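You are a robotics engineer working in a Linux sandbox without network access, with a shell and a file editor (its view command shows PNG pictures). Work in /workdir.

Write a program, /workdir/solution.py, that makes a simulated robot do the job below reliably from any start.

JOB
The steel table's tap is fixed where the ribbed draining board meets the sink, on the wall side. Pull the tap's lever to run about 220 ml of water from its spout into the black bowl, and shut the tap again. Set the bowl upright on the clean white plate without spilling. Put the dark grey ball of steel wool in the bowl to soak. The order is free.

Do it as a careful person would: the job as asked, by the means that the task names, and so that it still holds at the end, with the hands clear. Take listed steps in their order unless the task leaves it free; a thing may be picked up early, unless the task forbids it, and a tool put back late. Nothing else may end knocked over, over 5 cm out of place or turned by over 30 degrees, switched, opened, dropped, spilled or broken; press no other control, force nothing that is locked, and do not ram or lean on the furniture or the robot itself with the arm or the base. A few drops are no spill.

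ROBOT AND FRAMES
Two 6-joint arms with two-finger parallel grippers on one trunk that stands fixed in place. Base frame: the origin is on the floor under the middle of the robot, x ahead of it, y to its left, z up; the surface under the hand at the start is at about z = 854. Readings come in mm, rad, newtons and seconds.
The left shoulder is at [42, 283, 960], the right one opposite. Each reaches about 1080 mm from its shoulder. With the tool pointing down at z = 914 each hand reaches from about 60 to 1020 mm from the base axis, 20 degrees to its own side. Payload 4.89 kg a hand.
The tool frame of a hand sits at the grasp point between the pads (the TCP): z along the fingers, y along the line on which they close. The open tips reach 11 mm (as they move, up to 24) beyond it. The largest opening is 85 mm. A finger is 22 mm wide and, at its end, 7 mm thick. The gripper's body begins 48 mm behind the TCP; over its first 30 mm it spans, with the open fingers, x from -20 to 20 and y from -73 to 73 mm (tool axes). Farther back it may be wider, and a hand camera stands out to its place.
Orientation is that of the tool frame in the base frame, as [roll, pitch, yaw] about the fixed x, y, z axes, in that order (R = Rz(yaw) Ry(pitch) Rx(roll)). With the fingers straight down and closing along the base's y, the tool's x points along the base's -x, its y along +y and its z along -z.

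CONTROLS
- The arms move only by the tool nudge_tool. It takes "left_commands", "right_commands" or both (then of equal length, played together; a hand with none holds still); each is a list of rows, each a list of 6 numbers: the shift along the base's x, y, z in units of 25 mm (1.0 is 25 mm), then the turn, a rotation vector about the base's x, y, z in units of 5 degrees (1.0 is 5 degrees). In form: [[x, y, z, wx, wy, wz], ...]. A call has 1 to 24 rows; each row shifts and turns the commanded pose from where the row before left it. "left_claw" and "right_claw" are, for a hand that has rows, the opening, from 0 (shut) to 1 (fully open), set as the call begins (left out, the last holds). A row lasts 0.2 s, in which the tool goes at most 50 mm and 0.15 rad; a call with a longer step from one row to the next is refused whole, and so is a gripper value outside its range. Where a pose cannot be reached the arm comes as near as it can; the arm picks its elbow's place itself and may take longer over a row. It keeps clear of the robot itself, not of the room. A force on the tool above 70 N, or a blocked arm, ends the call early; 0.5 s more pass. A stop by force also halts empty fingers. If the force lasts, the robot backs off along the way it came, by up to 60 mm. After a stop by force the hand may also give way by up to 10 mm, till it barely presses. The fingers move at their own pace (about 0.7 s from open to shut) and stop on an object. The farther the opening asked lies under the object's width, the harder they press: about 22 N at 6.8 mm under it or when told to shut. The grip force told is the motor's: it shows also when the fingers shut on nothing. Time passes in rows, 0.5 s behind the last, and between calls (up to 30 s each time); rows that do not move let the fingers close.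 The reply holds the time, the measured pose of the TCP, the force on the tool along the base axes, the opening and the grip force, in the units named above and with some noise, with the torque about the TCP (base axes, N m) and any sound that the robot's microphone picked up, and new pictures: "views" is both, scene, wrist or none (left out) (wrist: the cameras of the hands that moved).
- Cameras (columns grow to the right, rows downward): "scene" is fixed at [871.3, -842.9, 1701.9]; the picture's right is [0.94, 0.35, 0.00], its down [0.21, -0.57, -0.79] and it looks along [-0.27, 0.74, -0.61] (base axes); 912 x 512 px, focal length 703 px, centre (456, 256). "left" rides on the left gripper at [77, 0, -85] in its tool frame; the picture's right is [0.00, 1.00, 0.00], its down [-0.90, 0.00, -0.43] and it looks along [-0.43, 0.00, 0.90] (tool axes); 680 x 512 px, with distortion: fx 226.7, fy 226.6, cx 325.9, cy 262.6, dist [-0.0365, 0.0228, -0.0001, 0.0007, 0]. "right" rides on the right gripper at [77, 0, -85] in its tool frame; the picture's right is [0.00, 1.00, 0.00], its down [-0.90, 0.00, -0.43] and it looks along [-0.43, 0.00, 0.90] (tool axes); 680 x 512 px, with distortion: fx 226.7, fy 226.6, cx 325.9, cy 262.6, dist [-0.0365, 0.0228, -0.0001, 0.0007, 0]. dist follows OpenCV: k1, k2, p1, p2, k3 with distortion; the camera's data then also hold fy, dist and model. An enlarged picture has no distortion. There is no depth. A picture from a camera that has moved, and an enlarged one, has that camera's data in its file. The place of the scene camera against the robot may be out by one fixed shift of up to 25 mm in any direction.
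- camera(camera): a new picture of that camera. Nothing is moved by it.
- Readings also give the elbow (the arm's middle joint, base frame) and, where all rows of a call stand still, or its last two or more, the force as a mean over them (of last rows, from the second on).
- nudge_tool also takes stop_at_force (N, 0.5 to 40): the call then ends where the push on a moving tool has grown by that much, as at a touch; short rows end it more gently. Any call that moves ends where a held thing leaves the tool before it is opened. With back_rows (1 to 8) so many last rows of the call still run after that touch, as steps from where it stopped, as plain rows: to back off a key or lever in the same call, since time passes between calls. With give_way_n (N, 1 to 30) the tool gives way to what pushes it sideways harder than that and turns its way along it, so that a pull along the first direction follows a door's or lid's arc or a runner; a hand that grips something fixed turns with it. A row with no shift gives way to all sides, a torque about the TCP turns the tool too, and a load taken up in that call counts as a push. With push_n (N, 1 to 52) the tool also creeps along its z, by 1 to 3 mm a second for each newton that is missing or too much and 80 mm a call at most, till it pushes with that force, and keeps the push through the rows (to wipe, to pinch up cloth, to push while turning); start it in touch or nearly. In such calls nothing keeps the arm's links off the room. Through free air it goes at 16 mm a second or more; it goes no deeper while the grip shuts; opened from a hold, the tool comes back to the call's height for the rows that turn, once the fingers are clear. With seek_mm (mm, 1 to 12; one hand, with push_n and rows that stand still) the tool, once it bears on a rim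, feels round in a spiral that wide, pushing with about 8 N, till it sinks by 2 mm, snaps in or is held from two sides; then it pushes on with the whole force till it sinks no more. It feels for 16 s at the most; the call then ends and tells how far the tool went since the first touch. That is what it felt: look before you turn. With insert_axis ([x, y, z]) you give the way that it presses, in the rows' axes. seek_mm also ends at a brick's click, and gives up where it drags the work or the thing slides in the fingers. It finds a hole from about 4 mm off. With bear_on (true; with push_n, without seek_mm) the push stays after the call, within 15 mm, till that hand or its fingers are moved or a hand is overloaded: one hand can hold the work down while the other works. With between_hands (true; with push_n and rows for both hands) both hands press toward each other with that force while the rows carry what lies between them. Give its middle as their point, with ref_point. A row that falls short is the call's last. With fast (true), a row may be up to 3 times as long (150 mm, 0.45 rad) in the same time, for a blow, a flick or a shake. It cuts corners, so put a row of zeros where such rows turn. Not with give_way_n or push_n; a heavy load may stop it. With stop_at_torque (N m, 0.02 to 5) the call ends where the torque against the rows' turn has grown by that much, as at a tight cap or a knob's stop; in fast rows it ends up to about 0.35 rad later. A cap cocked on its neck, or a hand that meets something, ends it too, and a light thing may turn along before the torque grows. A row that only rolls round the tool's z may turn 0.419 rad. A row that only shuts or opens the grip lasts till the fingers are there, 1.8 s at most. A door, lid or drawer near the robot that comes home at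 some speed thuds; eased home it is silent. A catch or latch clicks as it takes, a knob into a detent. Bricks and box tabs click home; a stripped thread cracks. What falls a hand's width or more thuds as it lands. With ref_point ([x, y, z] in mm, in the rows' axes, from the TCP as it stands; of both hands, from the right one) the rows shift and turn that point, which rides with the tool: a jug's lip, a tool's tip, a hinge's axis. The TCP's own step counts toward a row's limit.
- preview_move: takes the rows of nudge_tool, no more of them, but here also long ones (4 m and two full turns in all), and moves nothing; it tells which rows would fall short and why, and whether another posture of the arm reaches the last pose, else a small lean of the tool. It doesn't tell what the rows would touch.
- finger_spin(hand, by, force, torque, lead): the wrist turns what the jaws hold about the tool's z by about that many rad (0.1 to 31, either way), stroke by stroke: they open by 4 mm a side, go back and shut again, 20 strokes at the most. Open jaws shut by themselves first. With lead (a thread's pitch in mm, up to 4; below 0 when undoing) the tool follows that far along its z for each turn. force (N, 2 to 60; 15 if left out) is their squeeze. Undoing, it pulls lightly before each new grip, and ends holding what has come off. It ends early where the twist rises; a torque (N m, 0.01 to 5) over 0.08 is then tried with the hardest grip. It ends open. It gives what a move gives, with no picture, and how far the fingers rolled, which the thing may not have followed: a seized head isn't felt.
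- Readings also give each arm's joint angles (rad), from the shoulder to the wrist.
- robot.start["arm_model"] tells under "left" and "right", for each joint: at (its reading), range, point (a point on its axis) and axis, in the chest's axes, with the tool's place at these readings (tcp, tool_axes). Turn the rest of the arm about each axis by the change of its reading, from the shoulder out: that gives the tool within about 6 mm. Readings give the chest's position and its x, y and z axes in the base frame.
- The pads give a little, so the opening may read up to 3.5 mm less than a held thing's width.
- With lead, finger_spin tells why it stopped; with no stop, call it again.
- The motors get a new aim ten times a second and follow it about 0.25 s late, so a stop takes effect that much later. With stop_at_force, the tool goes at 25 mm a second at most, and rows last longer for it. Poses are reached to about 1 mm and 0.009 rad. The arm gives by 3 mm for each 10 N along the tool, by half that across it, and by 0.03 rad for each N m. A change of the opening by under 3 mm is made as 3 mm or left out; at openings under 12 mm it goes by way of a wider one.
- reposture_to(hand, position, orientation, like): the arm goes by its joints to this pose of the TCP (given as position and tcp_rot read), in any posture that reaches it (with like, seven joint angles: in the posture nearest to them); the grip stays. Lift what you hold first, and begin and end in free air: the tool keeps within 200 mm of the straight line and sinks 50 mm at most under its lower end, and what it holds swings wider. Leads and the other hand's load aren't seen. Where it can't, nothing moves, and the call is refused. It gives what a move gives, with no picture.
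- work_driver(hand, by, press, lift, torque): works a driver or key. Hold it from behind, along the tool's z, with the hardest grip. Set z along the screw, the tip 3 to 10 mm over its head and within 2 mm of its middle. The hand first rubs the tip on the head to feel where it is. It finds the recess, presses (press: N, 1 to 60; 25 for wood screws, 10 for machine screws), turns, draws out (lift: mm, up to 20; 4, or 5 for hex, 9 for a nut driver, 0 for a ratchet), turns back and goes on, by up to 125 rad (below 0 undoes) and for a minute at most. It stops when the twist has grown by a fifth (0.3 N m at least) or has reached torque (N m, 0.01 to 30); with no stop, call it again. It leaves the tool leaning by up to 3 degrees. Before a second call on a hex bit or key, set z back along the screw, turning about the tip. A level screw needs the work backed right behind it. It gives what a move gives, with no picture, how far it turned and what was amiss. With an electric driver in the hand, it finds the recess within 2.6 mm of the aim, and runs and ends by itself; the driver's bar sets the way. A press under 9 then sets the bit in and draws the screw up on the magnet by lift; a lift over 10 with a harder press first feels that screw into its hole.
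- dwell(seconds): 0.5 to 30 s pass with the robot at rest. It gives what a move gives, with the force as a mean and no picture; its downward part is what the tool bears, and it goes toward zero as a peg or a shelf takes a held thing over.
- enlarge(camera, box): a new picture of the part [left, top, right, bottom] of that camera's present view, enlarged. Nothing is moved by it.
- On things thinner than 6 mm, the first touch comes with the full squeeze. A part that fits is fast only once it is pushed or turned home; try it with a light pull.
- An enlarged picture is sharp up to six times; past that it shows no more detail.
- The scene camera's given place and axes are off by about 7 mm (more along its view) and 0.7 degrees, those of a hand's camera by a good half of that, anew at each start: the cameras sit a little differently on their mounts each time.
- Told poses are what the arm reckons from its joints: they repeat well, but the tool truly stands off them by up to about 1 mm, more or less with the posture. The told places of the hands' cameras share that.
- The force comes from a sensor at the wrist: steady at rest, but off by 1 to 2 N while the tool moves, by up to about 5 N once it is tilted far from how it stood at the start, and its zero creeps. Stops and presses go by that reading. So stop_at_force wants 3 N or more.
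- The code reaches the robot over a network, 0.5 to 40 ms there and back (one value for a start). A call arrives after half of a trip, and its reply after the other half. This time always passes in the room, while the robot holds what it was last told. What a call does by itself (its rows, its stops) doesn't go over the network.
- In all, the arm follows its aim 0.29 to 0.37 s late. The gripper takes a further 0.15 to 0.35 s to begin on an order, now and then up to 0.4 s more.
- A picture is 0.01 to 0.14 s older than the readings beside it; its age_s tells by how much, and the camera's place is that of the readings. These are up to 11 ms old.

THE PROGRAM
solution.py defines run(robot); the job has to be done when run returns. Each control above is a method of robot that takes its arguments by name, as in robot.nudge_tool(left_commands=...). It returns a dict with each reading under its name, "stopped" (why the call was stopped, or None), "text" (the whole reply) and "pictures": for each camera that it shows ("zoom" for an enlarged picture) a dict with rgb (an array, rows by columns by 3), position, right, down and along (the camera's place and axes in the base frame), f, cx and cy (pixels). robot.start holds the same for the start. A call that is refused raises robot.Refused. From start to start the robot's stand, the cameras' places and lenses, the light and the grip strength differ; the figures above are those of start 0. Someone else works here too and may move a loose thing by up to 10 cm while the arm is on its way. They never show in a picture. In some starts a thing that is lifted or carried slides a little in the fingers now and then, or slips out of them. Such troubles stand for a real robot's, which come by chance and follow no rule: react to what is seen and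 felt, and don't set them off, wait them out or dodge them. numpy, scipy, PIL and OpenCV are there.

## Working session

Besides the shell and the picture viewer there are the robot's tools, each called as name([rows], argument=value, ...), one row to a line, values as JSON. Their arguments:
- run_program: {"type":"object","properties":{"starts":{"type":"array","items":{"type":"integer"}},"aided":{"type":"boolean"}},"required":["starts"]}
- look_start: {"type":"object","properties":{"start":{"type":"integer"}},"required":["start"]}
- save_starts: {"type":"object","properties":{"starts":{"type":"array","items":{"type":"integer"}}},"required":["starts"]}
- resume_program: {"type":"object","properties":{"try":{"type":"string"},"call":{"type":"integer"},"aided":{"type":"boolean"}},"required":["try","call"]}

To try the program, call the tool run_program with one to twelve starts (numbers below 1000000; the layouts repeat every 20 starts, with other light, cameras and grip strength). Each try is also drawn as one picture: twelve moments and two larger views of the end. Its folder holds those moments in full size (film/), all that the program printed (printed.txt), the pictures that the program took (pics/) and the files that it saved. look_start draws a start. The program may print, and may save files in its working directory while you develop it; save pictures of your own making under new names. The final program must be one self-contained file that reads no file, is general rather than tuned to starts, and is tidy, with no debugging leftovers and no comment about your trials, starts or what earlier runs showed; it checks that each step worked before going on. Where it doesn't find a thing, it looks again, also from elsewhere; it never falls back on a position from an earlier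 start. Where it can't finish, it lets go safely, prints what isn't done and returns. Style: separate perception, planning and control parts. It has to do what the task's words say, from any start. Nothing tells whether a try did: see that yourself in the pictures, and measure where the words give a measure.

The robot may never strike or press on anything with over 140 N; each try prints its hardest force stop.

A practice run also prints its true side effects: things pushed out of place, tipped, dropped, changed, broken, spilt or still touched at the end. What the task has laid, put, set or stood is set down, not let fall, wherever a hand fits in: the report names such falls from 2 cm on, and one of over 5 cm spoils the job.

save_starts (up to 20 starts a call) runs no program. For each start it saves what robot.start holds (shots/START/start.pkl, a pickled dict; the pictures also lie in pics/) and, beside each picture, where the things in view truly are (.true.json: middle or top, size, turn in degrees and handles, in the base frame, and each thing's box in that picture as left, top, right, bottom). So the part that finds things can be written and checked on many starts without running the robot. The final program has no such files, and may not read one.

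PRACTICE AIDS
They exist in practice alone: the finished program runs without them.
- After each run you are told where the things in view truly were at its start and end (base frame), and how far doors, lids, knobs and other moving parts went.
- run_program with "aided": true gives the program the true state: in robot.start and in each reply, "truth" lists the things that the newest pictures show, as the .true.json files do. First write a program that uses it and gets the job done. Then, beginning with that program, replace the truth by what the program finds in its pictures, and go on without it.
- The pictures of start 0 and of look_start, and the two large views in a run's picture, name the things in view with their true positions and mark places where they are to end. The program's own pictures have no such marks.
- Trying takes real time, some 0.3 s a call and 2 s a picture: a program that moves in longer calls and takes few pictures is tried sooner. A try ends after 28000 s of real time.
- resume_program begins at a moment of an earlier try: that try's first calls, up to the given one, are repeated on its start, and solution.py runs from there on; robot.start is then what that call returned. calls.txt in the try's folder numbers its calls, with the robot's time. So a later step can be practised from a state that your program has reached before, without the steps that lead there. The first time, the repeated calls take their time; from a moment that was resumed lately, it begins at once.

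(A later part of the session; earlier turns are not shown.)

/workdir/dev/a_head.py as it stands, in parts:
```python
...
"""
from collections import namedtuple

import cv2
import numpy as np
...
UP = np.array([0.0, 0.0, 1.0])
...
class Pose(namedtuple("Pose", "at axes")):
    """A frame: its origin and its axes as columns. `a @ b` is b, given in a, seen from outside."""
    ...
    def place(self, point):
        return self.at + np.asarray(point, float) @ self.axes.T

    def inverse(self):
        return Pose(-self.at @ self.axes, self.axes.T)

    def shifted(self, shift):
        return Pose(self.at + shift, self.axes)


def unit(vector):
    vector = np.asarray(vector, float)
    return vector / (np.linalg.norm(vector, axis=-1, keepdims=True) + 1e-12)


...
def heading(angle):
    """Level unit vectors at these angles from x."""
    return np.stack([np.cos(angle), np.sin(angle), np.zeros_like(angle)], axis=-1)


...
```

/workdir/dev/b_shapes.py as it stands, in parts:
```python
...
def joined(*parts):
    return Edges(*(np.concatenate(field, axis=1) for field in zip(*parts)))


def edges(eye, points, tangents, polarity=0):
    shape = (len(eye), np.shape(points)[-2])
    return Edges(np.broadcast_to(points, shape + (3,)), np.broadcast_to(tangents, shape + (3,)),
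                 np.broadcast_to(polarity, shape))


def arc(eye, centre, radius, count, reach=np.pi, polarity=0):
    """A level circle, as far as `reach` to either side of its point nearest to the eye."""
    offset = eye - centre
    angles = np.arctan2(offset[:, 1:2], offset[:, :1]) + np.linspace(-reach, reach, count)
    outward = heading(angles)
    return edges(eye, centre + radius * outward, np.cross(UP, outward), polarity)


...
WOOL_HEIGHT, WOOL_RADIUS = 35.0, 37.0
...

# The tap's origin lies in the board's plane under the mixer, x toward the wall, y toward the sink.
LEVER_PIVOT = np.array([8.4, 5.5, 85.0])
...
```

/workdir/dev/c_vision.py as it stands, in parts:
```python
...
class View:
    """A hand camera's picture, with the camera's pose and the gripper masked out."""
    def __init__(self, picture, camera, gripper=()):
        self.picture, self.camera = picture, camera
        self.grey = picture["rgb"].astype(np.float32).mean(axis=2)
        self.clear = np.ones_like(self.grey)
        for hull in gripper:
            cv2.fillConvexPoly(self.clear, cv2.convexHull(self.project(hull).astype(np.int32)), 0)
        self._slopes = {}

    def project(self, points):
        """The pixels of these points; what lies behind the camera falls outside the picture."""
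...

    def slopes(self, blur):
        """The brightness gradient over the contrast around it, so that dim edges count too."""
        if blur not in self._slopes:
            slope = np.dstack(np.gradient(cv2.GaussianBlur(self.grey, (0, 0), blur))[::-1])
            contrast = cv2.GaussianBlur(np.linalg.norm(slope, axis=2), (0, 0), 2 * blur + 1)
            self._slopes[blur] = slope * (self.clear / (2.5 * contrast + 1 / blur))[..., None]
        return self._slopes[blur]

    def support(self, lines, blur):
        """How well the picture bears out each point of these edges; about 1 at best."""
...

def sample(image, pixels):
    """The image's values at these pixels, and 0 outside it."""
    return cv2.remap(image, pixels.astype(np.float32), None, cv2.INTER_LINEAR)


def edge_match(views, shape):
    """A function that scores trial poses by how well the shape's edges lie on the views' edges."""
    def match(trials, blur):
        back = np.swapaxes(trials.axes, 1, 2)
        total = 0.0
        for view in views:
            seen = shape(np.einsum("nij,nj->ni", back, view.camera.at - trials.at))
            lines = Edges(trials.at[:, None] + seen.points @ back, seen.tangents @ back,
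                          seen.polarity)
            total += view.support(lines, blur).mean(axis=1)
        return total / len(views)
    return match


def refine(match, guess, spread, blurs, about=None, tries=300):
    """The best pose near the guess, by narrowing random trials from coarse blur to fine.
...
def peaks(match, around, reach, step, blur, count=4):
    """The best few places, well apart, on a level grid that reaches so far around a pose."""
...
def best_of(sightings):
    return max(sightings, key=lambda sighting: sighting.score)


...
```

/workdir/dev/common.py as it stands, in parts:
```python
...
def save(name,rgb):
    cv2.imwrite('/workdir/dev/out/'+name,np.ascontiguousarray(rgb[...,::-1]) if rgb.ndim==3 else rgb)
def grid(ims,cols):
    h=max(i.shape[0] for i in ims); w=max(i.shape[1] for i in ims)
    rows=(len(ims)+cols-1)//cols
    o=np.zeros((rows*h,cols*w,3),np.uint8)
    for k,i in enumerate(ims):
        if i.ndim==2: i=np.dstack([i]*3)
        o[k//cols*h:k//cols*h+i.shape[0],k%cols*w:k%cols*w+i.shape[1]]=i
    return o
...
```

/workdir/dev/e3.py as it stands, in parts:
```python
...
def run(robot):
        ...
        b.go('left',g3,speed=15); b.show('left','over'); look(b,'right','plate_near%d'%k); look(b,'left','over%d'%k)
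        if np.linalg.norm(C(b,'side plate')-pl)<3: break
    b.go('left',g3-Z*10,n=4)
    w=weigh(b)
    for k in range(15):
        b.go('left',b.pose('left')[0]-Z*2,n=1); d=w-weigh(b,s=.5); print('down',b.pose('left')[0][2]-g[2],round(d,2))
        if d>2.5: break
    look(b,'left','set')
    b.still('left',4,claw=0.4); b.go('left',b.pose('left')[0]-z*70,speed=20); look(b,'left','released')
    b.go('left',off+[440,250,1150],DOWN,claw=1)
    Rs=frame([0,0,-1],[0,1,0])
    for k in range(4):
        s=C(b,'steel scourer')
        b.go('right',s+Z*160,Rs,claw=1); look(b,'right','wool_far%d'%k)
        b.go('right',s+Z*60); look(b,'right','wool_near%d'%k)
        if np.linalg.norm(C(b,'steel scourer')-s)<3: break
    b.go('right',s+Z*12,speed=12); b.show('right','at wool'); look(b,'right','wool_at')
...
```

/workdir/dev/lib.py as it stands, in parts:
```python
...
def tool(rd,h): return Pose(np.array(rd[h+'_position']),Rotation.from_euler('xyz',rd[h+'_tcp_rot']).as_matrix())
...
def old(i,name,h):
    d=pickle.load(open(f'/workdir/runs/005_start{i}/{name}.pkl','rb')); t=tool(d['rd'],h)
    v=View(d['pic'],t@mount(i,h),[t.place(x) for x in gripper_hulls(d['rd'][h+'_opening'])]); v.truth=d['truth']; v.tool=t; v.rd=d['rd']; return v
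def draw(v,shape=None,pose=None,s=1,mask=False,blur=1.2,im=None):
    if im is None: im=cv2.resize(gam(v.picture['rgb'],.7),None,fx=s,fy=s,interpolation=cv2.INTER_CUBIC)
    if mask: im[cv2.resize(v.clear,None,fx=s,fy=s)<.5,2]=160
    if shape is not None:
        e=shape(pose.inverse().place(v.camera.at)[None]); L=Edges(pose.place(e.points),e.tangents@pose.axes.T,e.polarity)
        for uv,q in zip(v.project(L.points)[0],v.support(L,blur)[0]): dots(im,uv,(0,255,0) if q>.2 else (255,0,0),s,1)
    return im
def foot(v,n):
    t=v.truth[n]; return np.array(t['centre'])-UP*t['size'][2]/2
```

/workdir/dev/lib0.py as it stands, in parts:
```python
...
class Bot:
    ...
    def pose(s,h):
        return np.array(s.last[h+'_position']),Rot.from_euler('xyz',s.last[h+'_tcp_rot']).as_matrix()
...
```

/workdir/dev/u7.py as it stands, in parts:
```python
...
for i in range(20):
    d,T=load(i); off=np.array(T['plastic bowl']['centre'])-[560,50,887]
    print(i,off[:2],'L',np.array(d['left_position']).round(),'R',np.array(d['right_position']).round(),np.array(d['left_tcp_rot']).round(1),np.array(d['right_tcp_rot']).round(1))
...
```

View /workdir/dev/out/a.png

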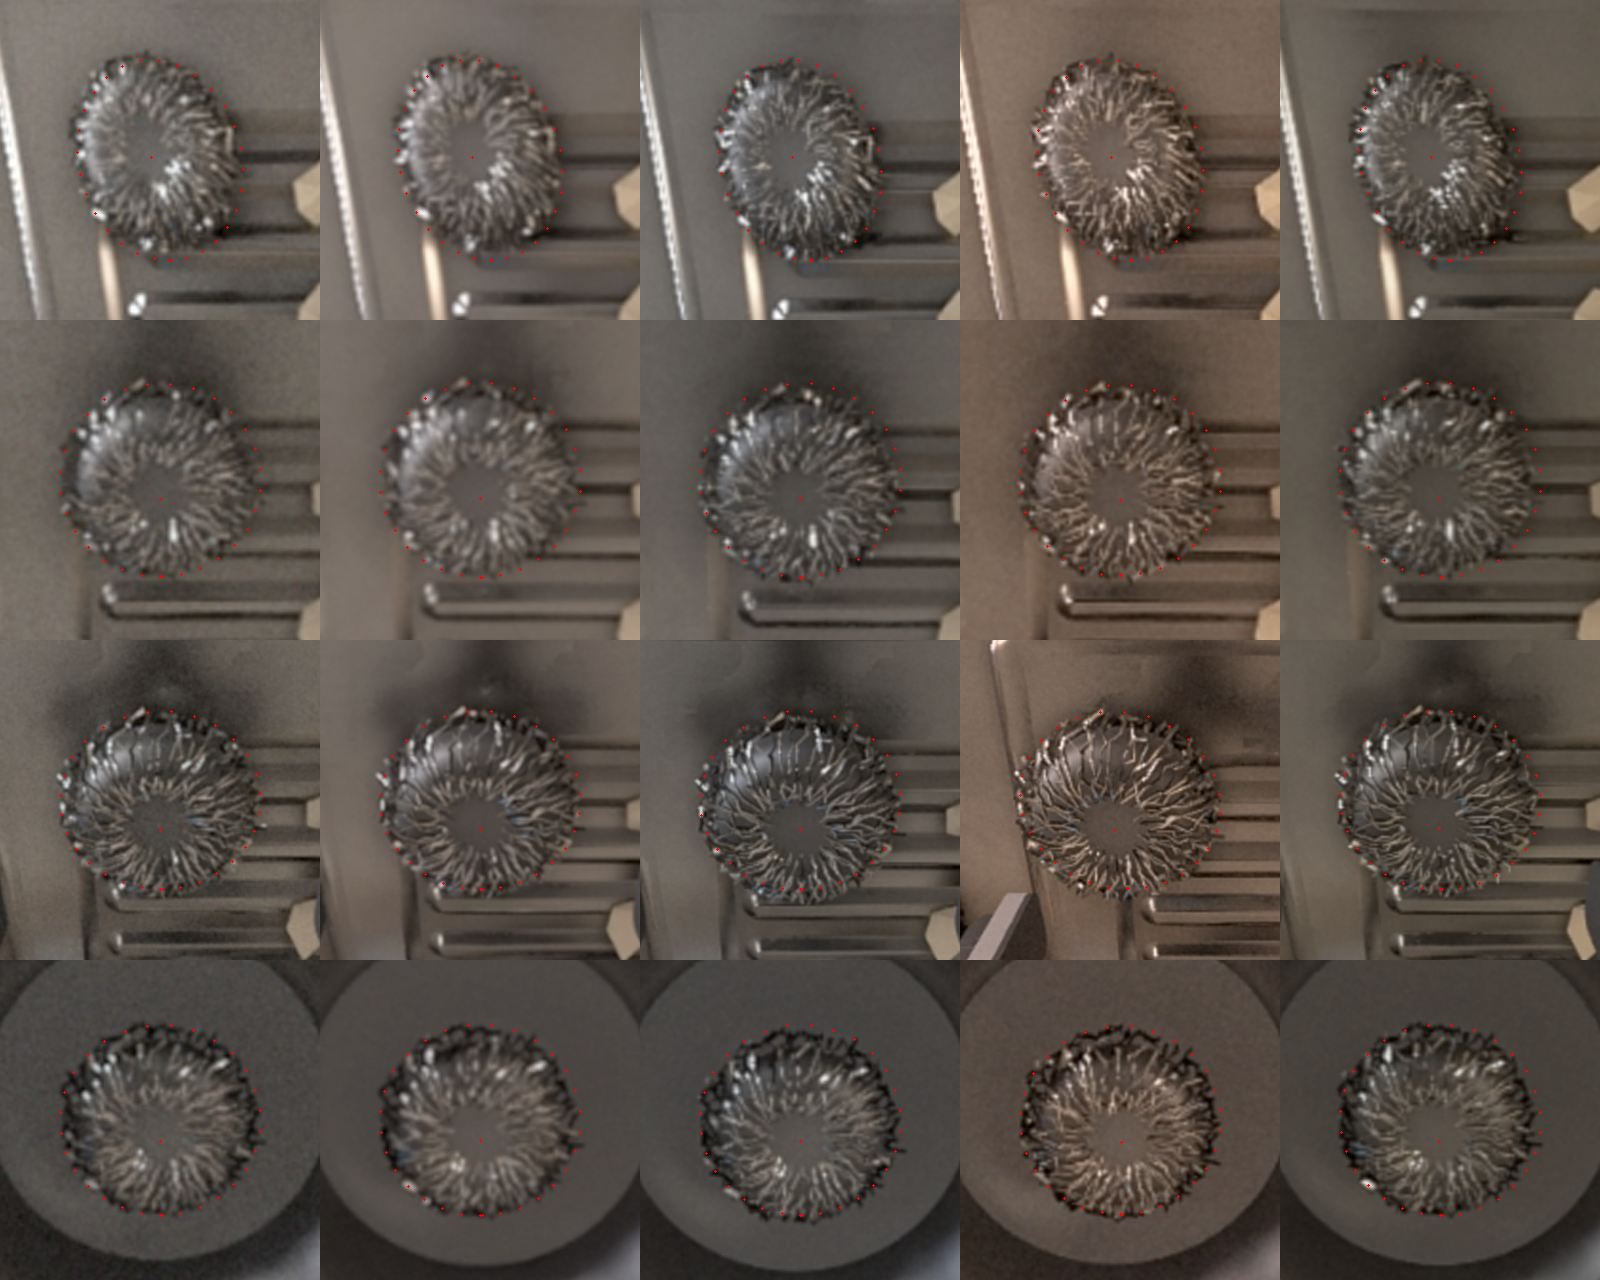

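```bash
cd /workdir/dev; python3 - <<'EOF'
s=open('b_shapes.py').read()
s=s.replace('''# The tap's origin''','''def wool_shape(eye):
    """The wires on top of the flattened ball, which run outward from its middle."""
    steps = np.arange(120)[:, None]
    outward, slant = heading(2.4 * steps[:, 0]), np.arcsin(0.33 + 0.5 * steps / len(steps))
    half = WOOL_HEIGHT / 2
    return edges(eye, WOOL_RADIUS * np.sin(slant) * outward + half * (1 + np.cos(slant)) * UP,
                 unit(WOOL_RADIUS * np.cos(slant) * outward - half * np.sin(slant) * UP))


# The tap's origin''',1)
open('b_shapes.py','w').write(s)
s=open('c_vision.py').read()
i=s.index("    def slopes(self"); j=s.index("def sample(")
s=s[:i]+'''    def gradient(self, blur):
        return np.dstack(np.gradient(cv2.GaussianBlur(self.grey, (0, 0), blur))[::-1])

    @lru_cache(maxsize=16)
    def slopes(self, blur):
        """The brightness gradient over the contrast around it, so that dim edges count too."""
        slope = self.gradient(blur)
        contrast = cv2.GaussianBlur(np.linalg.norm(slope, axis=2), (0, 0), 2 * blur + 1)
        return slope * (self.clear / (2.5 * contrast + 1 / blur))[..., None]

    @lru_cache(maxsize=4)
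    def grain(self, blur):
        """The way that the finest lines run, as the cosine and sine of twice its angle."""
        x, y = np.moveaxis(self.gradient(0.6) - self.gradient(1.5), 2, 0)
        sums = cv2.GaussianBlur(np.dstack([y * y - x * x, -2 * x * y, x * x + y * y]), (0, 0), blur)
        return sums[..., :2] * (self.clear / (sums[..., 2] + 2.0))[..., None]

    def trace(self, lines):
        """The pixels of these lines' points, and the way that the lines run there."""
        pixels = self.project(lines.points)
        return pixels, unit(self.project(lines.points + 0.5 * lines.tangents) - pixels)

    def edge_support(self, lines, blur):
        """How well an edge in the picture bears out each point of these lines; about 1 at best."""
        pixels, along = self.trace(lines)
        slope = sample(self.slopes(blur), pixels)
        across = slope[..., 1] * along[..., 0] - slope[..., 0] * along[..., 1]
        across = np.where(lines.polarity == 0, np.abs(across), across * lines.polarity)
        return np.maximum(across, 0) - np.abs((slope * along).sum(axis=-1))

    def grain_support(self, lines, blur):
        """How well the picture's grain runs along these lines at each point; 1 at best."""
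        pixels, along = self.trace(lines)
        grain, x, y = sample(self.grain(blur), pixels), along[..., 0], along[..., 1]
        return grain[..., 0] * (x * x - y * y) + grain[..., 1] * 2 * x * y


'''+s[j:]
s=s.replace("        self._slopes = {}\n","")
s=s.replace('''def edge_match(views, shape):
    """A function that scores trial poses by how well the shape's edges lie on the views' edges."""''','''def matcher(views, shape, support=View.edge_support):
    """A function that scores trial poses of the shape by its support in the views."""''').replace("view.support(lines, blur)","support(view, lines, blur)").replace("edge_match(","matcher(")
open('c_vision.py','w').write(s)
s=open('a_head.py').read()
s=s.replace("from collections import namedtuple\n","from collections import namedtuple\nfrom functools import lru_cache\n")
open('a_head.py','w').write(s)
EOF
sed -i 's/edge_match(/matcher(/g' u*.py; sed -i 's/v.support(L,blur)/v.edge_support(L,blur)/' lib.py
cat > u8.py <<'EOF'
from lib import *
S=np.array([4,4,0,0,0,0.])
for name in ('tilt_right','board','plate_far','wool_far0','wool_near0','wool_at','end'):
  out=f'{name:11}'
  for i in (2,3,4,5,6):
    v=old(i,name,'right'); f=foot(v,'steel scourer'); m=matcher([v],wool_shape,View.grain_support)
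    c=sorted([refine(m,p,S,(2,1.5),tries=100) for p in peaks(m,Pose(f+[100,100,0],np.eye(3)),(250,300),6,2,3)],key=lambda s:-s.score)
    sec=max([s.score for s in c if np.linalg.norm(s.pose.at-c[0].pose.at)>20]+[0])
    out+=f' | {(c[0].pose.at-f)[:2].round(1)} {c[0].score:.2f}/{sec:.2f}'
  print(out)
EOF
time python3 u8.py
```

```text
tilt_right  | [353.3 287.6] 0.44/0.42 | [332.  403.3] 0.43/0.42 | [111.5 407. ] 0.48/0.44 | [ 97.6 402.3] 0.50/0.44 | [326.4 402. ] 0.45/0.44
board       | [268.1 233.7] 0.35/0.34 | [266.9 128.3] 0.34/0.33 | [131.  289.9] 0.36/0.36 | [130.8 289.9] 0.37/0.35 | [260.3 233.7] 0.37/0.34
plate_far   | [ 42.9 231. ] 0.40/0.34 | [ 36.6 235.3] 0.42/0.36 | [ 46.8 233.1] 0.42/0.36 | [ 40.9 232.8] 0.42/0.38 | [ 41.1 230.9] 0.41/0.35
wool_far0   | [242.  404.7] 0.37/0.34 | [112.  368.8] 0.33/0.33 | [-1.1  0.7] 0.40/0.33 | [-3.6 -0.2] 0.40/0.40 | [240.  401.4] 0.38/0.34
wool_near0  | [-3.8  0.1] 0.50/0.28 | [-2.4  1.8] 0.48/0.29 | [-1.3 -1.3] 0.50/0.31 | [-2.5  0.6] 0.51/0.34 | [-4.3 -1. ] 0.47/0.30
wool_at     | [-1.  -1.3] 0.43/0.31 | [-2.1 -1. ] 0.48/0.32 | [-0.9 -0.9] 0.47/0.34 | [-2.4  0.4] 0.46/0.37 | [-3.6 -0.1] 0.47/0.32
end         | [-110.7  161. ] 0.40/0.37 | [-108.3  161.3] 0.40/0.36 | [-1.3 -0.4] 0.41/0.40 | [-1.6  0.7] 0.42/0.40 | [-109.9  160.3] 0.39/0.37
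real	0m11.215s
user	0m10.281s
sys	0m1.017s
```

```bash
cd /workdir/dev; cat > u8.py <<'EOF'
from lib import *
def wool_map(view,around,reach,floor=1.0,s0=.7,s1=2.0,sm=1.5):
    offs=np.arange(-reach-40,reach+41.); places=around+np.stack(np.meshgrid(offs,offs,[WOOL_HEIGHT-4]),-1)[:,:,0]
    pix=view.project(places); top=sample(view.grey,pix); clear=cv2.erode(sample(view.clear,pix),np.ones((7,7)))
    top=np.log(top+20)*100
    y,x=np.gradient(cv2.GaussianBlur(top,(0,0),s0)-cv2.GaussianBlur(top,(0,0),s1))
    a,b,e=(cv2.GaussianBlur(k,(0,0),sm) for k in (y*y-x*x,-2*x*y,x*x+y*y))
    u,v=np.meshgrid(*[np.arange(-32,33.)]*2); r=np.hypot(u,v); K=((r>11)&(r<30)).astype(np.float32); K/=K.sum(); t=2*np.arctan2(v,u)
    w=clear/(e+floor)
    return cv2.filter2D(a*w,-1,K*np.cos(t))+cv2.filter2D(b*w,-1,K*np.sin(t)),places
for kw in (dict(),dict(floor=.3),dict(floor=3),dict(sm=2.5),dict(s0=.5,s1=1.2,floor=.3)):
 print(kw)
 for name in ('tilt_right','board','wool_far0','wool_near0','end'):
  out=f'{name:11}'
  for i in (2,3,4,5,6):
    v=old(i,name,'right'); f=foot(v,'steel scourer'); m,P=wool_map(v,f+[100,100,0],260,**kw)
    d=np.linalg.norm((P-f)[...,:2],axis=2); k=np.argmax(np.where(d<15,m,-1)); 
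    out+=f' | {(P.reshape(-1,3)[k]-f)[:2].round()} {m.ravel()[k]:.2f}/{m[d>35].max():.2f}'
  print(out)
EOF
time python3 u8.py
```

```text
{}
tilt_right  | [-13.  -6.] 0.00/0.28 | [-2.  1.] 0.31/0.30 | [2. 2.] 0.29/0.31 | [-1.  1.] 0.30/0.31 | [-3.  0.] 0.36/0.33
board       | [-3. -3.] 0.26/0.31 | [-3. -1.] 0.28/0.34 | [ 0. -1.] 0.31/0.32 | [-1. -1.] 0.30/0.34 | [-1. -3.] 0.28/0.34
wool_far0   | [-2.  1.] 0.29/0.33 | [-1. -1.] 0.30/0.32 | [1. 0.] 0.38/0.32 | [-1.  0.] 0.38/0.31 | [-2.  0.] 0.32/0.29
wool_near0  | [-2. -1.] 0.39/0.36 | [-2.  0.] 0.35/0.34 | [1. 0.] 0.40/0.35 | [1. 0.] 0.41/0.34 | [-3.  1.] 0.34/0.28
end         | [-4.  0.] 0.31/0.39 | [-2.  0.] 0.29/0.42 | [ 0. -1.] 0.32/0.44 | [-2. -1.] 0.34/0.39 | [-3.  0.] 0.30/0.44
{'floor': 0.3}
tilt_right  | [-7.  5.] 0.00/0.31 | [-3.  2.] 0.32/0.33 | [2. 2.] 0.29/0.34 | [-1.  1.] 0.31/0.34 | [-3.  0.] 0.37/0.35
board       | [-3. -3.] 0.27/0.34 | [-3. -1.] 0.28/0.39 | [ 0. -1.] 0.31/0.36 | [-1. -1.] 0.30/0.36 | [-1. -3.] 0.28/0.38
wool_far0   | [-2.  1.] 0.30/0.34 | [-1. -1.] 0.30/0.33 | [1. 0.] 0.39/0.34 | [-1.  0.] 0.38/0.33 | [-2.  0.] 0.32/0.33
wool_near0  | [-2. -1.] 0.39/0.39 | [-2.  0.] 0.36/0.36 | [1. 0.] 0.41/0.36 | [1. 0.] 0.41/0.37 | [-3.  1.] 0.34/0.31
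end         | [-4.  0.] 0.32/0.42 | [-2.  0.] 0.29/0.45 | [ 0. -1.] 0.33/0.48 | [-2. -1.] 0.34/0.42 | [-3.  0.] 0.31/0.47
{'floor': 3}
tilt_right  | [-7.  5.] 0.00/0.23 | [-2.  1.] 0.30/0.26 | [2. 2.] 0.27/0.27 | [-1.  1.] 0.29/0.26 | [-3.  0.] 0.35/0.29
board       | [-3. -3.] 0.25/0.27 | [-3. -1.] 0.27/0.28 | [ 0. -1.] 0.30/0.27 | [-1. -1.] 0.29/0.31 | [-1. -3.] 0.27/0.30
wool_far0   | [-2.  1.] 0.28/0.31 | [-1. -1.] 0.28/0.29 | [1. 0.] 0.37/0.30 | [-1.  0.] 0.37/0.28 | [-2.  0.] 0.31/0.27
wool_near0  | [-2. -1.] 0.38/0.33 | [-2.  0.] 0.35/0.32 | [1. 0.] 0.40/0.34 | [1. 0.] 0.40/0.31 | [-3.  1.] 0.34/0.24
end         | [-4.  0.] 0.30/0.34 | [-2.  0.] 0.28/0.35 | [ 0. -1.] 0.31/0.37 | [-2. -1.] 0.33/0.35 | [-3.  0.] 0.29/0.38
{'sm': 2.5}
tilt_right  | [-4.  8.] 0.00/0.31 | [-3.  2.] 0.32/0.30 | [3. 2.] 0.28/0.32 | [-1.  1.] 0.30/0.32 | [-3.  0.] 0.36/0.33
board       | [-3. -3.] 0.27/0.34 | [-4. -1.] 0.29/0.37 | [-1. -1.] 0.31/0.36 | [-2. -1.] 0.30/0.36 | [-2. -4.] 0.27/0.37
wool_far0   | [-2.  0.] 0.29/0.35 | [-1.  0.] 0.29/0.35 | [1. 1.] 0.38/0.36 | [-1.  0.] 0.37/0.33 | [-2.  0.] 0.31/0.34
wool_near0  | [-1.  0.] 0.39/0.38 | [-2.  0.] 0.35/0.36 | [0. 0.] 0.41/0.38 | [1. 0.] 0.41/0.36 | [-2.  1.] 0.35/0.30
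end         | [-4.  0.] 0.31/0.42 | [-2. -1.] 0.28/0.44 | [ 0. -1.] 0.31/0.46 | [-2.  0.] 0.33/0.42 | [-2.  1.] 0.29/0.46
{'s0': 0.5, 's1': 1.2, 'floor': 0.3}
tilt_right  | [-11.   0.] 0.00/0.25 | [-3.  1.] 0.36/0.28 | [1. 2.] 0.35/0.31 | [-1.  0.] 0.33/0.29 | [-3. -1.] 0.38/0.32
board       | [-3. -3.] 0.31/0.29 | [-3. -1.] 0.33/0.33 | [-1. -1.] 0.35/0.32 | [-1. -1.] 0.34/0.32 | [-1. -4.] 0.32/0.33
wool_far0   | [-2.  0.] 0.35/0.32 | [-2.  0.] 0.36/0.31 | [0. 1.] 0.44/0.31 | [-1.  1.] 0.42/0.30 | [-2.  0.] 0.37/0.29
wool_near0  | [-2. -1.] 0.44/0.33 | [-2.  0.] 0.41/0.34 | [1. 0.] 0.44/0.34 | [1. 1.] 0.43/0.33 | [-3.  0.] 0.39/0.29
end         | [-3.  0.] 0.36/0.36 | [-2.  0.] 0.35/0.41 | [1. 1.] 0.39/0.42 | [-2.  0.] 0.40/0.36 | [-3.  0.] 0.36/0.42
real	0m16.762s
user	0m15.755s
sys	0m0.848s
```

```bash
cd /workdir/dev; python3 - <<'EOF'
s=open('b_shapes.py').read()
s=s.replace('''    steps = np.arange(120)[:, None]
    outward, slant = heading(2.4 * steps[:, 0]), np.arcsin(0.33 + 0.5 * steps / len(steps))
''','''    outward = heading(np.linspace(0, 2 * np.pi, 160, endpoint=False))
    slant = np.arcsin(np.resize([0.35, 0.59, 0.83, 0.47, 0.71], (160, 1)))
''')
open('b_shapes.py','w').write(s)
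s=open('c_vision.py').read()
s=s.replace('''        """How well the picture's grain runs along these lines at each point; 1 at best."""''','''        """How well the picture's grain runs along these lines, in their four worst eighths."""''')
s=s.replace('''        return grain[..., 0] * (x * x - y * y) + grain[..., 1] * 2 * x * y
''','''        alike = grain[..., 0] * (x * x - y * y) + grain[..., 1] * 2 * x * y
        return np.sort(alike.reshape(len(alike), 8, -1).mean(axis=2))[:, :4]
''').replace("sums[..., 2] + 2.0","sums[..., 2] + 0.5")
open('c_vision.py','w').write(s)
EOF
cat > u8.py <<'EOF'
from lib import *
S=np.array([4,4,0,0,0,0.])
for name in ('tilt_right','board','plate_far','wool_far0','wool_near0','wool_at','end'):
  out=f'{name:11}'
  for i in (2,3,4,5,6):
    v=old(i,name,'right'); f=foot(v,'steel scourer'); m=matcher([v],wool_shape,View.grain_support)
    c=sorted([refine(m,p,S,(2,1.5),tries=100) for p in peaks(m,Pose(f+[100,100,0],np.eye(3)),(250,300),6,2,3)],key=lambda s:-s.score)
    sec=max([s.score for s in c if np.linalg.norm(s.pose.at-c[0].pose.at)>20]+[0])
    out+=f' | {(c[0].pose.at-f)[:2].round(1)} {c[0].score:.2f}/{sec:.2f}'
  print(out)
EOF
time python3 u8.py
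```

```text
tilt_right  | [311.4 352.3] 0.25/0.21 | [-4.6  1.3] 0.29/0.21 | [-0.9  2.3] 0.23/0.22 | [ 88.8 398.7] 0.27/0.22 | [-4.7  1.2] 0.36/0.23
board       | [36.8 70.4] 0.23/0.22 | [37.8 71.8] 0.24/0.23 | [-0.8 -0.4] 0.27/0.25 | [0.5 0.5] 0.25/0.23 | [39. 70.] 0.25/0.24
plate_far   | [-0.2 -3.3] 0.24/0.19 | [-1.6 -3. ] 0.23/0.22 | [ 2.3 -2.1] 0.22/0.21 | [ 1.6 -1.6] 0.24/0.20 | [-1.4 -6.1] 0.22/0.17
wool_far0   | [-1.9  1. ] 0.24/0.15 | [-1.1 -0.8] 0.27/0.14 | [-0.4  0.7] 0.32/0.14 | [-1.8 -0. ] 0.34/0.18 | [-1.2 -0.8] 0.24/0.16
wool_near0  | [-1.4  0.2] 0.41/0.10 | [-2.6 -0.1] 0.39/0.13 | [1.8 0. ] 0.38/0.13 | [-1.3  0.2] 0.44/0.13 | [-1.8 -1. ] 0.39/0.10
wool_at     | [-1.5 -0.1] 0.38/0.11 | [-1.8  0.7] 0.41/0.09 | [-2.  -1.9] 0.37/0.10 | [-2.1  2. ] 0.40/0.11 | [-5.2 -2.3] 0.36/0.08
end         | [-1.1  0.8] 0.30/0.17 | [-4.   0.1] 0.26/0.16 | [ 0.8 -0.5] 0.30/0.18 | [-2.9 -1.9] 0.34/0.16 | [-0.8  0.4] 0.28/0.16
real	0m14.318s
user	0m12.827s
sys	0m1.382s
```

```bash
cd /workdir/dev; cat > u9.py <<'EOF'
from lib import *
def rough(self,blur):
    x, y = np.moveaxis(self.gradient(0.6) - self.gradient(1.5), 2, 0)
    a,b,e=np.moveaxis(cv2.GaussianBlur(np.dstack([y * y - x * x, -2 * x * y, x * x + y * y]), (0, 0), blur),2,0)
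    w=np.sqrt(np.maximum(e-np.hypot(a,b),0))/(cv2.GaussianBlur(self.grey,(0,0),blur)+20)
    return w*self.clear
ims=[]
for name in ('board','wool_far0'):
  for i in (2,3,6):
    v=old(i,name,'right'); r=rough(v,2.5); print(np.median(r[v.clear>0]),np.percentile(r,[90,99]), np.median(sample(r,v.project(foot(v,'steel scourer')+wool_shape(np.zeros((1,3))).points))))
    ims.append((r*3000).clip(0,255).astype(np.uint8)[:400])
save('a.png',grid(ims,3))
EOF
time python3 u9.py
```

```text
0.011997989 [0.03 0.08] 0.07486212
0.0053872084 [0.02 0.08] 0.06373188
0.006970269 [0.03 0.1 ] 0.08234973
0.009782751 [0.02 0.07] 0.06445031
0.0039470196 [0.01 0.06] 0.058409862
0.0052738003 [0.02 0.08] 0.07811411
real	0m2.187s
user	0m2.108s
sys	0m0.134s
```

View /workdir/dev/out/a.png

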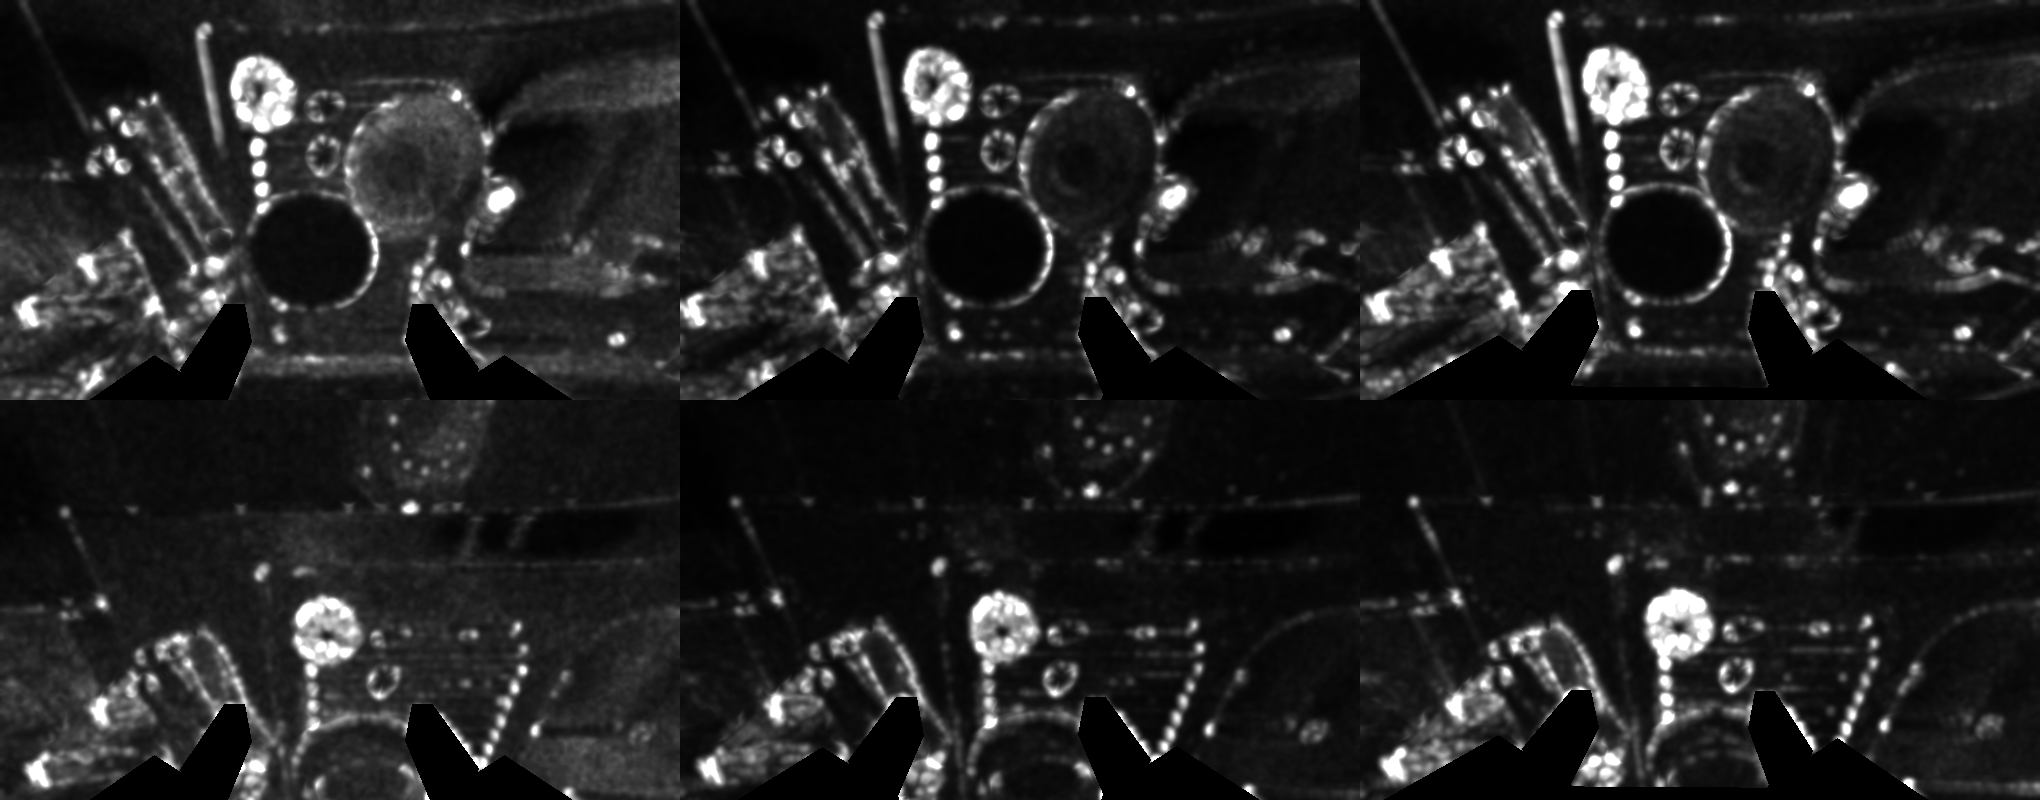

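```bash
cd /workdir/dev; python3 - <<'EOF'
s=open('b_shapes.py').read()
i=s.index("def wool_shape"); j=s.index("# The tap's origin")
s=s[:i]+'''def wool_shape(eye):
    """The wires that run outward over the flattened ball (+1), and the smooth ground around (-1)."""
    outward, half = heading(np.linspace(0, 2 * np.pi, 120, endpoint=False)), WOOL_HEIGHT / 2
    slant = np.arcsin(np.resize([0.4, 0.75, 0.57, 0.92], (120, 1)))
    wires = edges(eye, WOOL_RADIUS * np.sin(slant) * outward + half * (1 + np.cos(slant)) * UP,
                  unit(WOOL_RADIUS * np.cos(slant) * outward - half * np.sin(slant) * UP), 1)
    return joined(wires, arc(eye, half * UP, WOOL_RADIUS + 7, 60, polarity=-1))


'''+s[j:]
open('b_shapes.py','w').write(s)
s=open('c_vision.py').read()
i=s.index("    @lru_cache(maxsize=4)"); j=s.index("    def trace(")
s=s[:i]+'''    @lru_cache(maxsize=4)
    def grain(self, blur):
        """The cosine and sine of twice the fine grain's angle, and how tangled it is, up to 1."""
        x, y = np.moveaxis(self.gradient(0.6) - self.gradient(1.5), 2, 0)
        layers = np.dstack([y * y - x * x, -2 * x * y, x * x + y * y, self.grey])
        cos, sin, power, light = np.moveaxis(cv2.GaussianBlur(layers, (0, 0), blur), 2, 0)
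        tangle = np.sqrt(np.maximum(power - np.hypot(cos, sin), 0)) / (light + 20)
        return np.dstack([cos / (power + 0.5), sin / (power + 0.5),
                          self.clear * np.clip(tangle / 0.04 - 0.4, 0, 1)])

'''+s[j:]
i=s.index("    def grain_support"); j=s.index("def sample(")
s=s[:i]+'''    def wire_support(self, lines, blur):
        """How well the picture shows tangled wire along lines of polarity +1 and none on others."""
        pixels, along = self.trace(lines)
        cos, sin, tangle = np.moveaxis(sample(self.grain(blur), pixels), 2, 0)
        x, y = along[..., 0], along[..., 1]
        alike = cos * (x * x - y * y) + sin * 2 * x * y
        return tangle * np.where(lines.polarity > 0, 1 + alike, -1.5)


'''+s[j:]
open('c_vision.py','w').write(s)
EOF
sed -i 's/grain_support/wire_support/; s/sec=max(\[s.score for s in c if np.linalg.norm(s.pose.at-c\[0\].pose.at)>20\]/sec=max([s.score for s in c if np.linalg.norm(s.pose.at-c[0].pose.at)>50]/; s/,6,2,3)/,10,2,3)/' u8.py; time python3 u8.py
```

```text
tilt_right  | [ 211.9 -138.8] 0.39/0.30 | [-2.8  0.3] 0.69/0.41 | [ 2.8 -0.7] 0.70/0.46 | [-0.4  0.7] 0.68/0.44 | [-2.  -1.7] 0.77/0.48
board       | [-1.8 -3.2] 0.73/0.28 | [-2.4 -2.1] 0.70/0.24 | [ 1.1 -1.5] 0.79/0.27 | [-0.8 -1.2] 0.82/0.33 | [-0.1 -3. ] 0.77/0.30
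plate_far   | [-1.1 -2.4] 0.71/0.32 | [-1.4 -1.4] 0.65/0.27 | [1.4 0. ] 0.75/0.34 | [-0.5 -0.7] 0.78/0.40 | [-2.1 -3.6] 0.72/0.33
wool_far0   | [-2.2  0.8] 0.71/0.25 | [-2.5 -1. ] 0.67/0.27 | [0.5 0.8] 0.82/0.27 | [0.3 0.9] 0.80/0.23 | [-2.  -0.8] 0.77/0.35
wool_near0  | [-0.2  1. ] 0.76/0.14 | [-0.9  1. ] 0.72/0.00 | [ 4.4 -1.3] 0.80/0.00 | [ 2.8 -1. ] 0.84/0.15 | [-1.1  0.7] 0.82/0.12
wool_at     | [-2.6  0.5] 0.62/0.15 | [-1.8 -0.1] 0.62/0.00 | [-0.5  0.7] 0.67/0.00 | [ 0.  -2.2] 0.64/0.13 | [-3.1  0.4] 0.70/0.00
end         | [-2.3 -0.3] 0.75/0.21 | [-0.4 -0.8] 0.71/0.16 | [ 2.8 -1.3] 0.80/0.18 | [0.4 0.1] 0.83/0.23 | [-1.3 -0.7] 0.80/0.20
real	0m10.587s
user	0m9.931s
sys	0m0.656s
```

```bash
cd /workdir/dev; cat > u10.py <<'EOF'
from lib import *
H=np.arange(4,56,.25); R=np.interp(H,*BOWL_INSIDE.T); V=np.cumsum(np.pi*R*R*.25)/1000+4
def level(v,bowl):
    c=bowl.place(H[:,None]*UP); o=heading(np.linspace(0,2*np.pi,90,endpoint=False))
    L=Edges(c[:,None]+R[:,None,None]*o,np.cross(UP,o),-1)
    s=v.edge_support(L,1.2).mean(1); k=s.argmax(); return H[k],V[k],s[k]
for i in range(2,8):
    a=old(i,'bowl_at','left'); rel=a.tool.inverse()@Pose(foot(a,'plastic bowl'),np.eye(3)); out=str(i)
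    for n in ('under','full','over0','set'):
        try: v=old(i,n,'left')
        except FileNotFoundError: continue
        m=matcher([v],rim_shape)
        s=best_of([refine(m,(v.tool@rel).shifted(v.tool.axes[:,2]*dz),np.array([2,.6,6,.012,.025,.005]),(2,1.4,1.0),about=v.tool) for dz in (0,10,20)])
        out+=' | %s %.1f %.0f %.2f'%(n,*level(v,s.pose))
    for n,h in (('released','left'),('end','right')):
        if i==7: continue
        v=old(i,n,h); s=refine(matcher([v],rim_shape),Pose(foot(v,'plastic bowl'),np.eye(3)),np.array([3,3,0,0,0,0]),(2,1.2,1))
        out+=' | %s %.1f %.0f %.2f'%(n,*level(v,s.pose))
    print(out)
EOF
time python3 u10.py; grep -h final ../runs/005_start[2-6]/printed.txt | sed 's/.*final/final/'
```

```text
2 | under 4.8 8 0.12 | full 29.5 223 0.32 | over0 29.5 223 0.19 | set 29.5 223 0.27 | released 29.8 226 0.40 | end 31.5 249 0.72
3 | under 29.2 220 0.03 | full 30.8 239 0.19 | over0 30.8 239 0.28 | set 30.5 236 0.23 | released 31.8 253 0.26 | end 32.5 263 0.73
4 | under 4.0 5 0.08 | full 30.8 239 0.31 | over0 30.0 229 0.18 | set 30.8 239 0.26 | released 31.8 253 0.32 | end 33.5 277 0.75
5 | under 5.2 10 0.06 | full 31.0 243 0.33 | over0 29.5 223 0.14 | set 30.8 239 0.23 | released 32.0 256 0.38 | end 33.5 277 0.65
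6 | under 4.0 5 0.10 | full 31.8 253 0.28 | over0 32.2 259 0.23 | set 32.0 256 0.24 | released 33.0 270 0.29 | end 33.5 277 0.76
7 | under 25.8 176 0.01 | full 32.8 266 0.11 | over0 21.8 131 0.26
final 2.0500000000000003
final 2.13
final 2.13
final 2.22
final 2.3099999999999996
real	0m13.737s
user	0m13.452s
sys	0m0.168s
```

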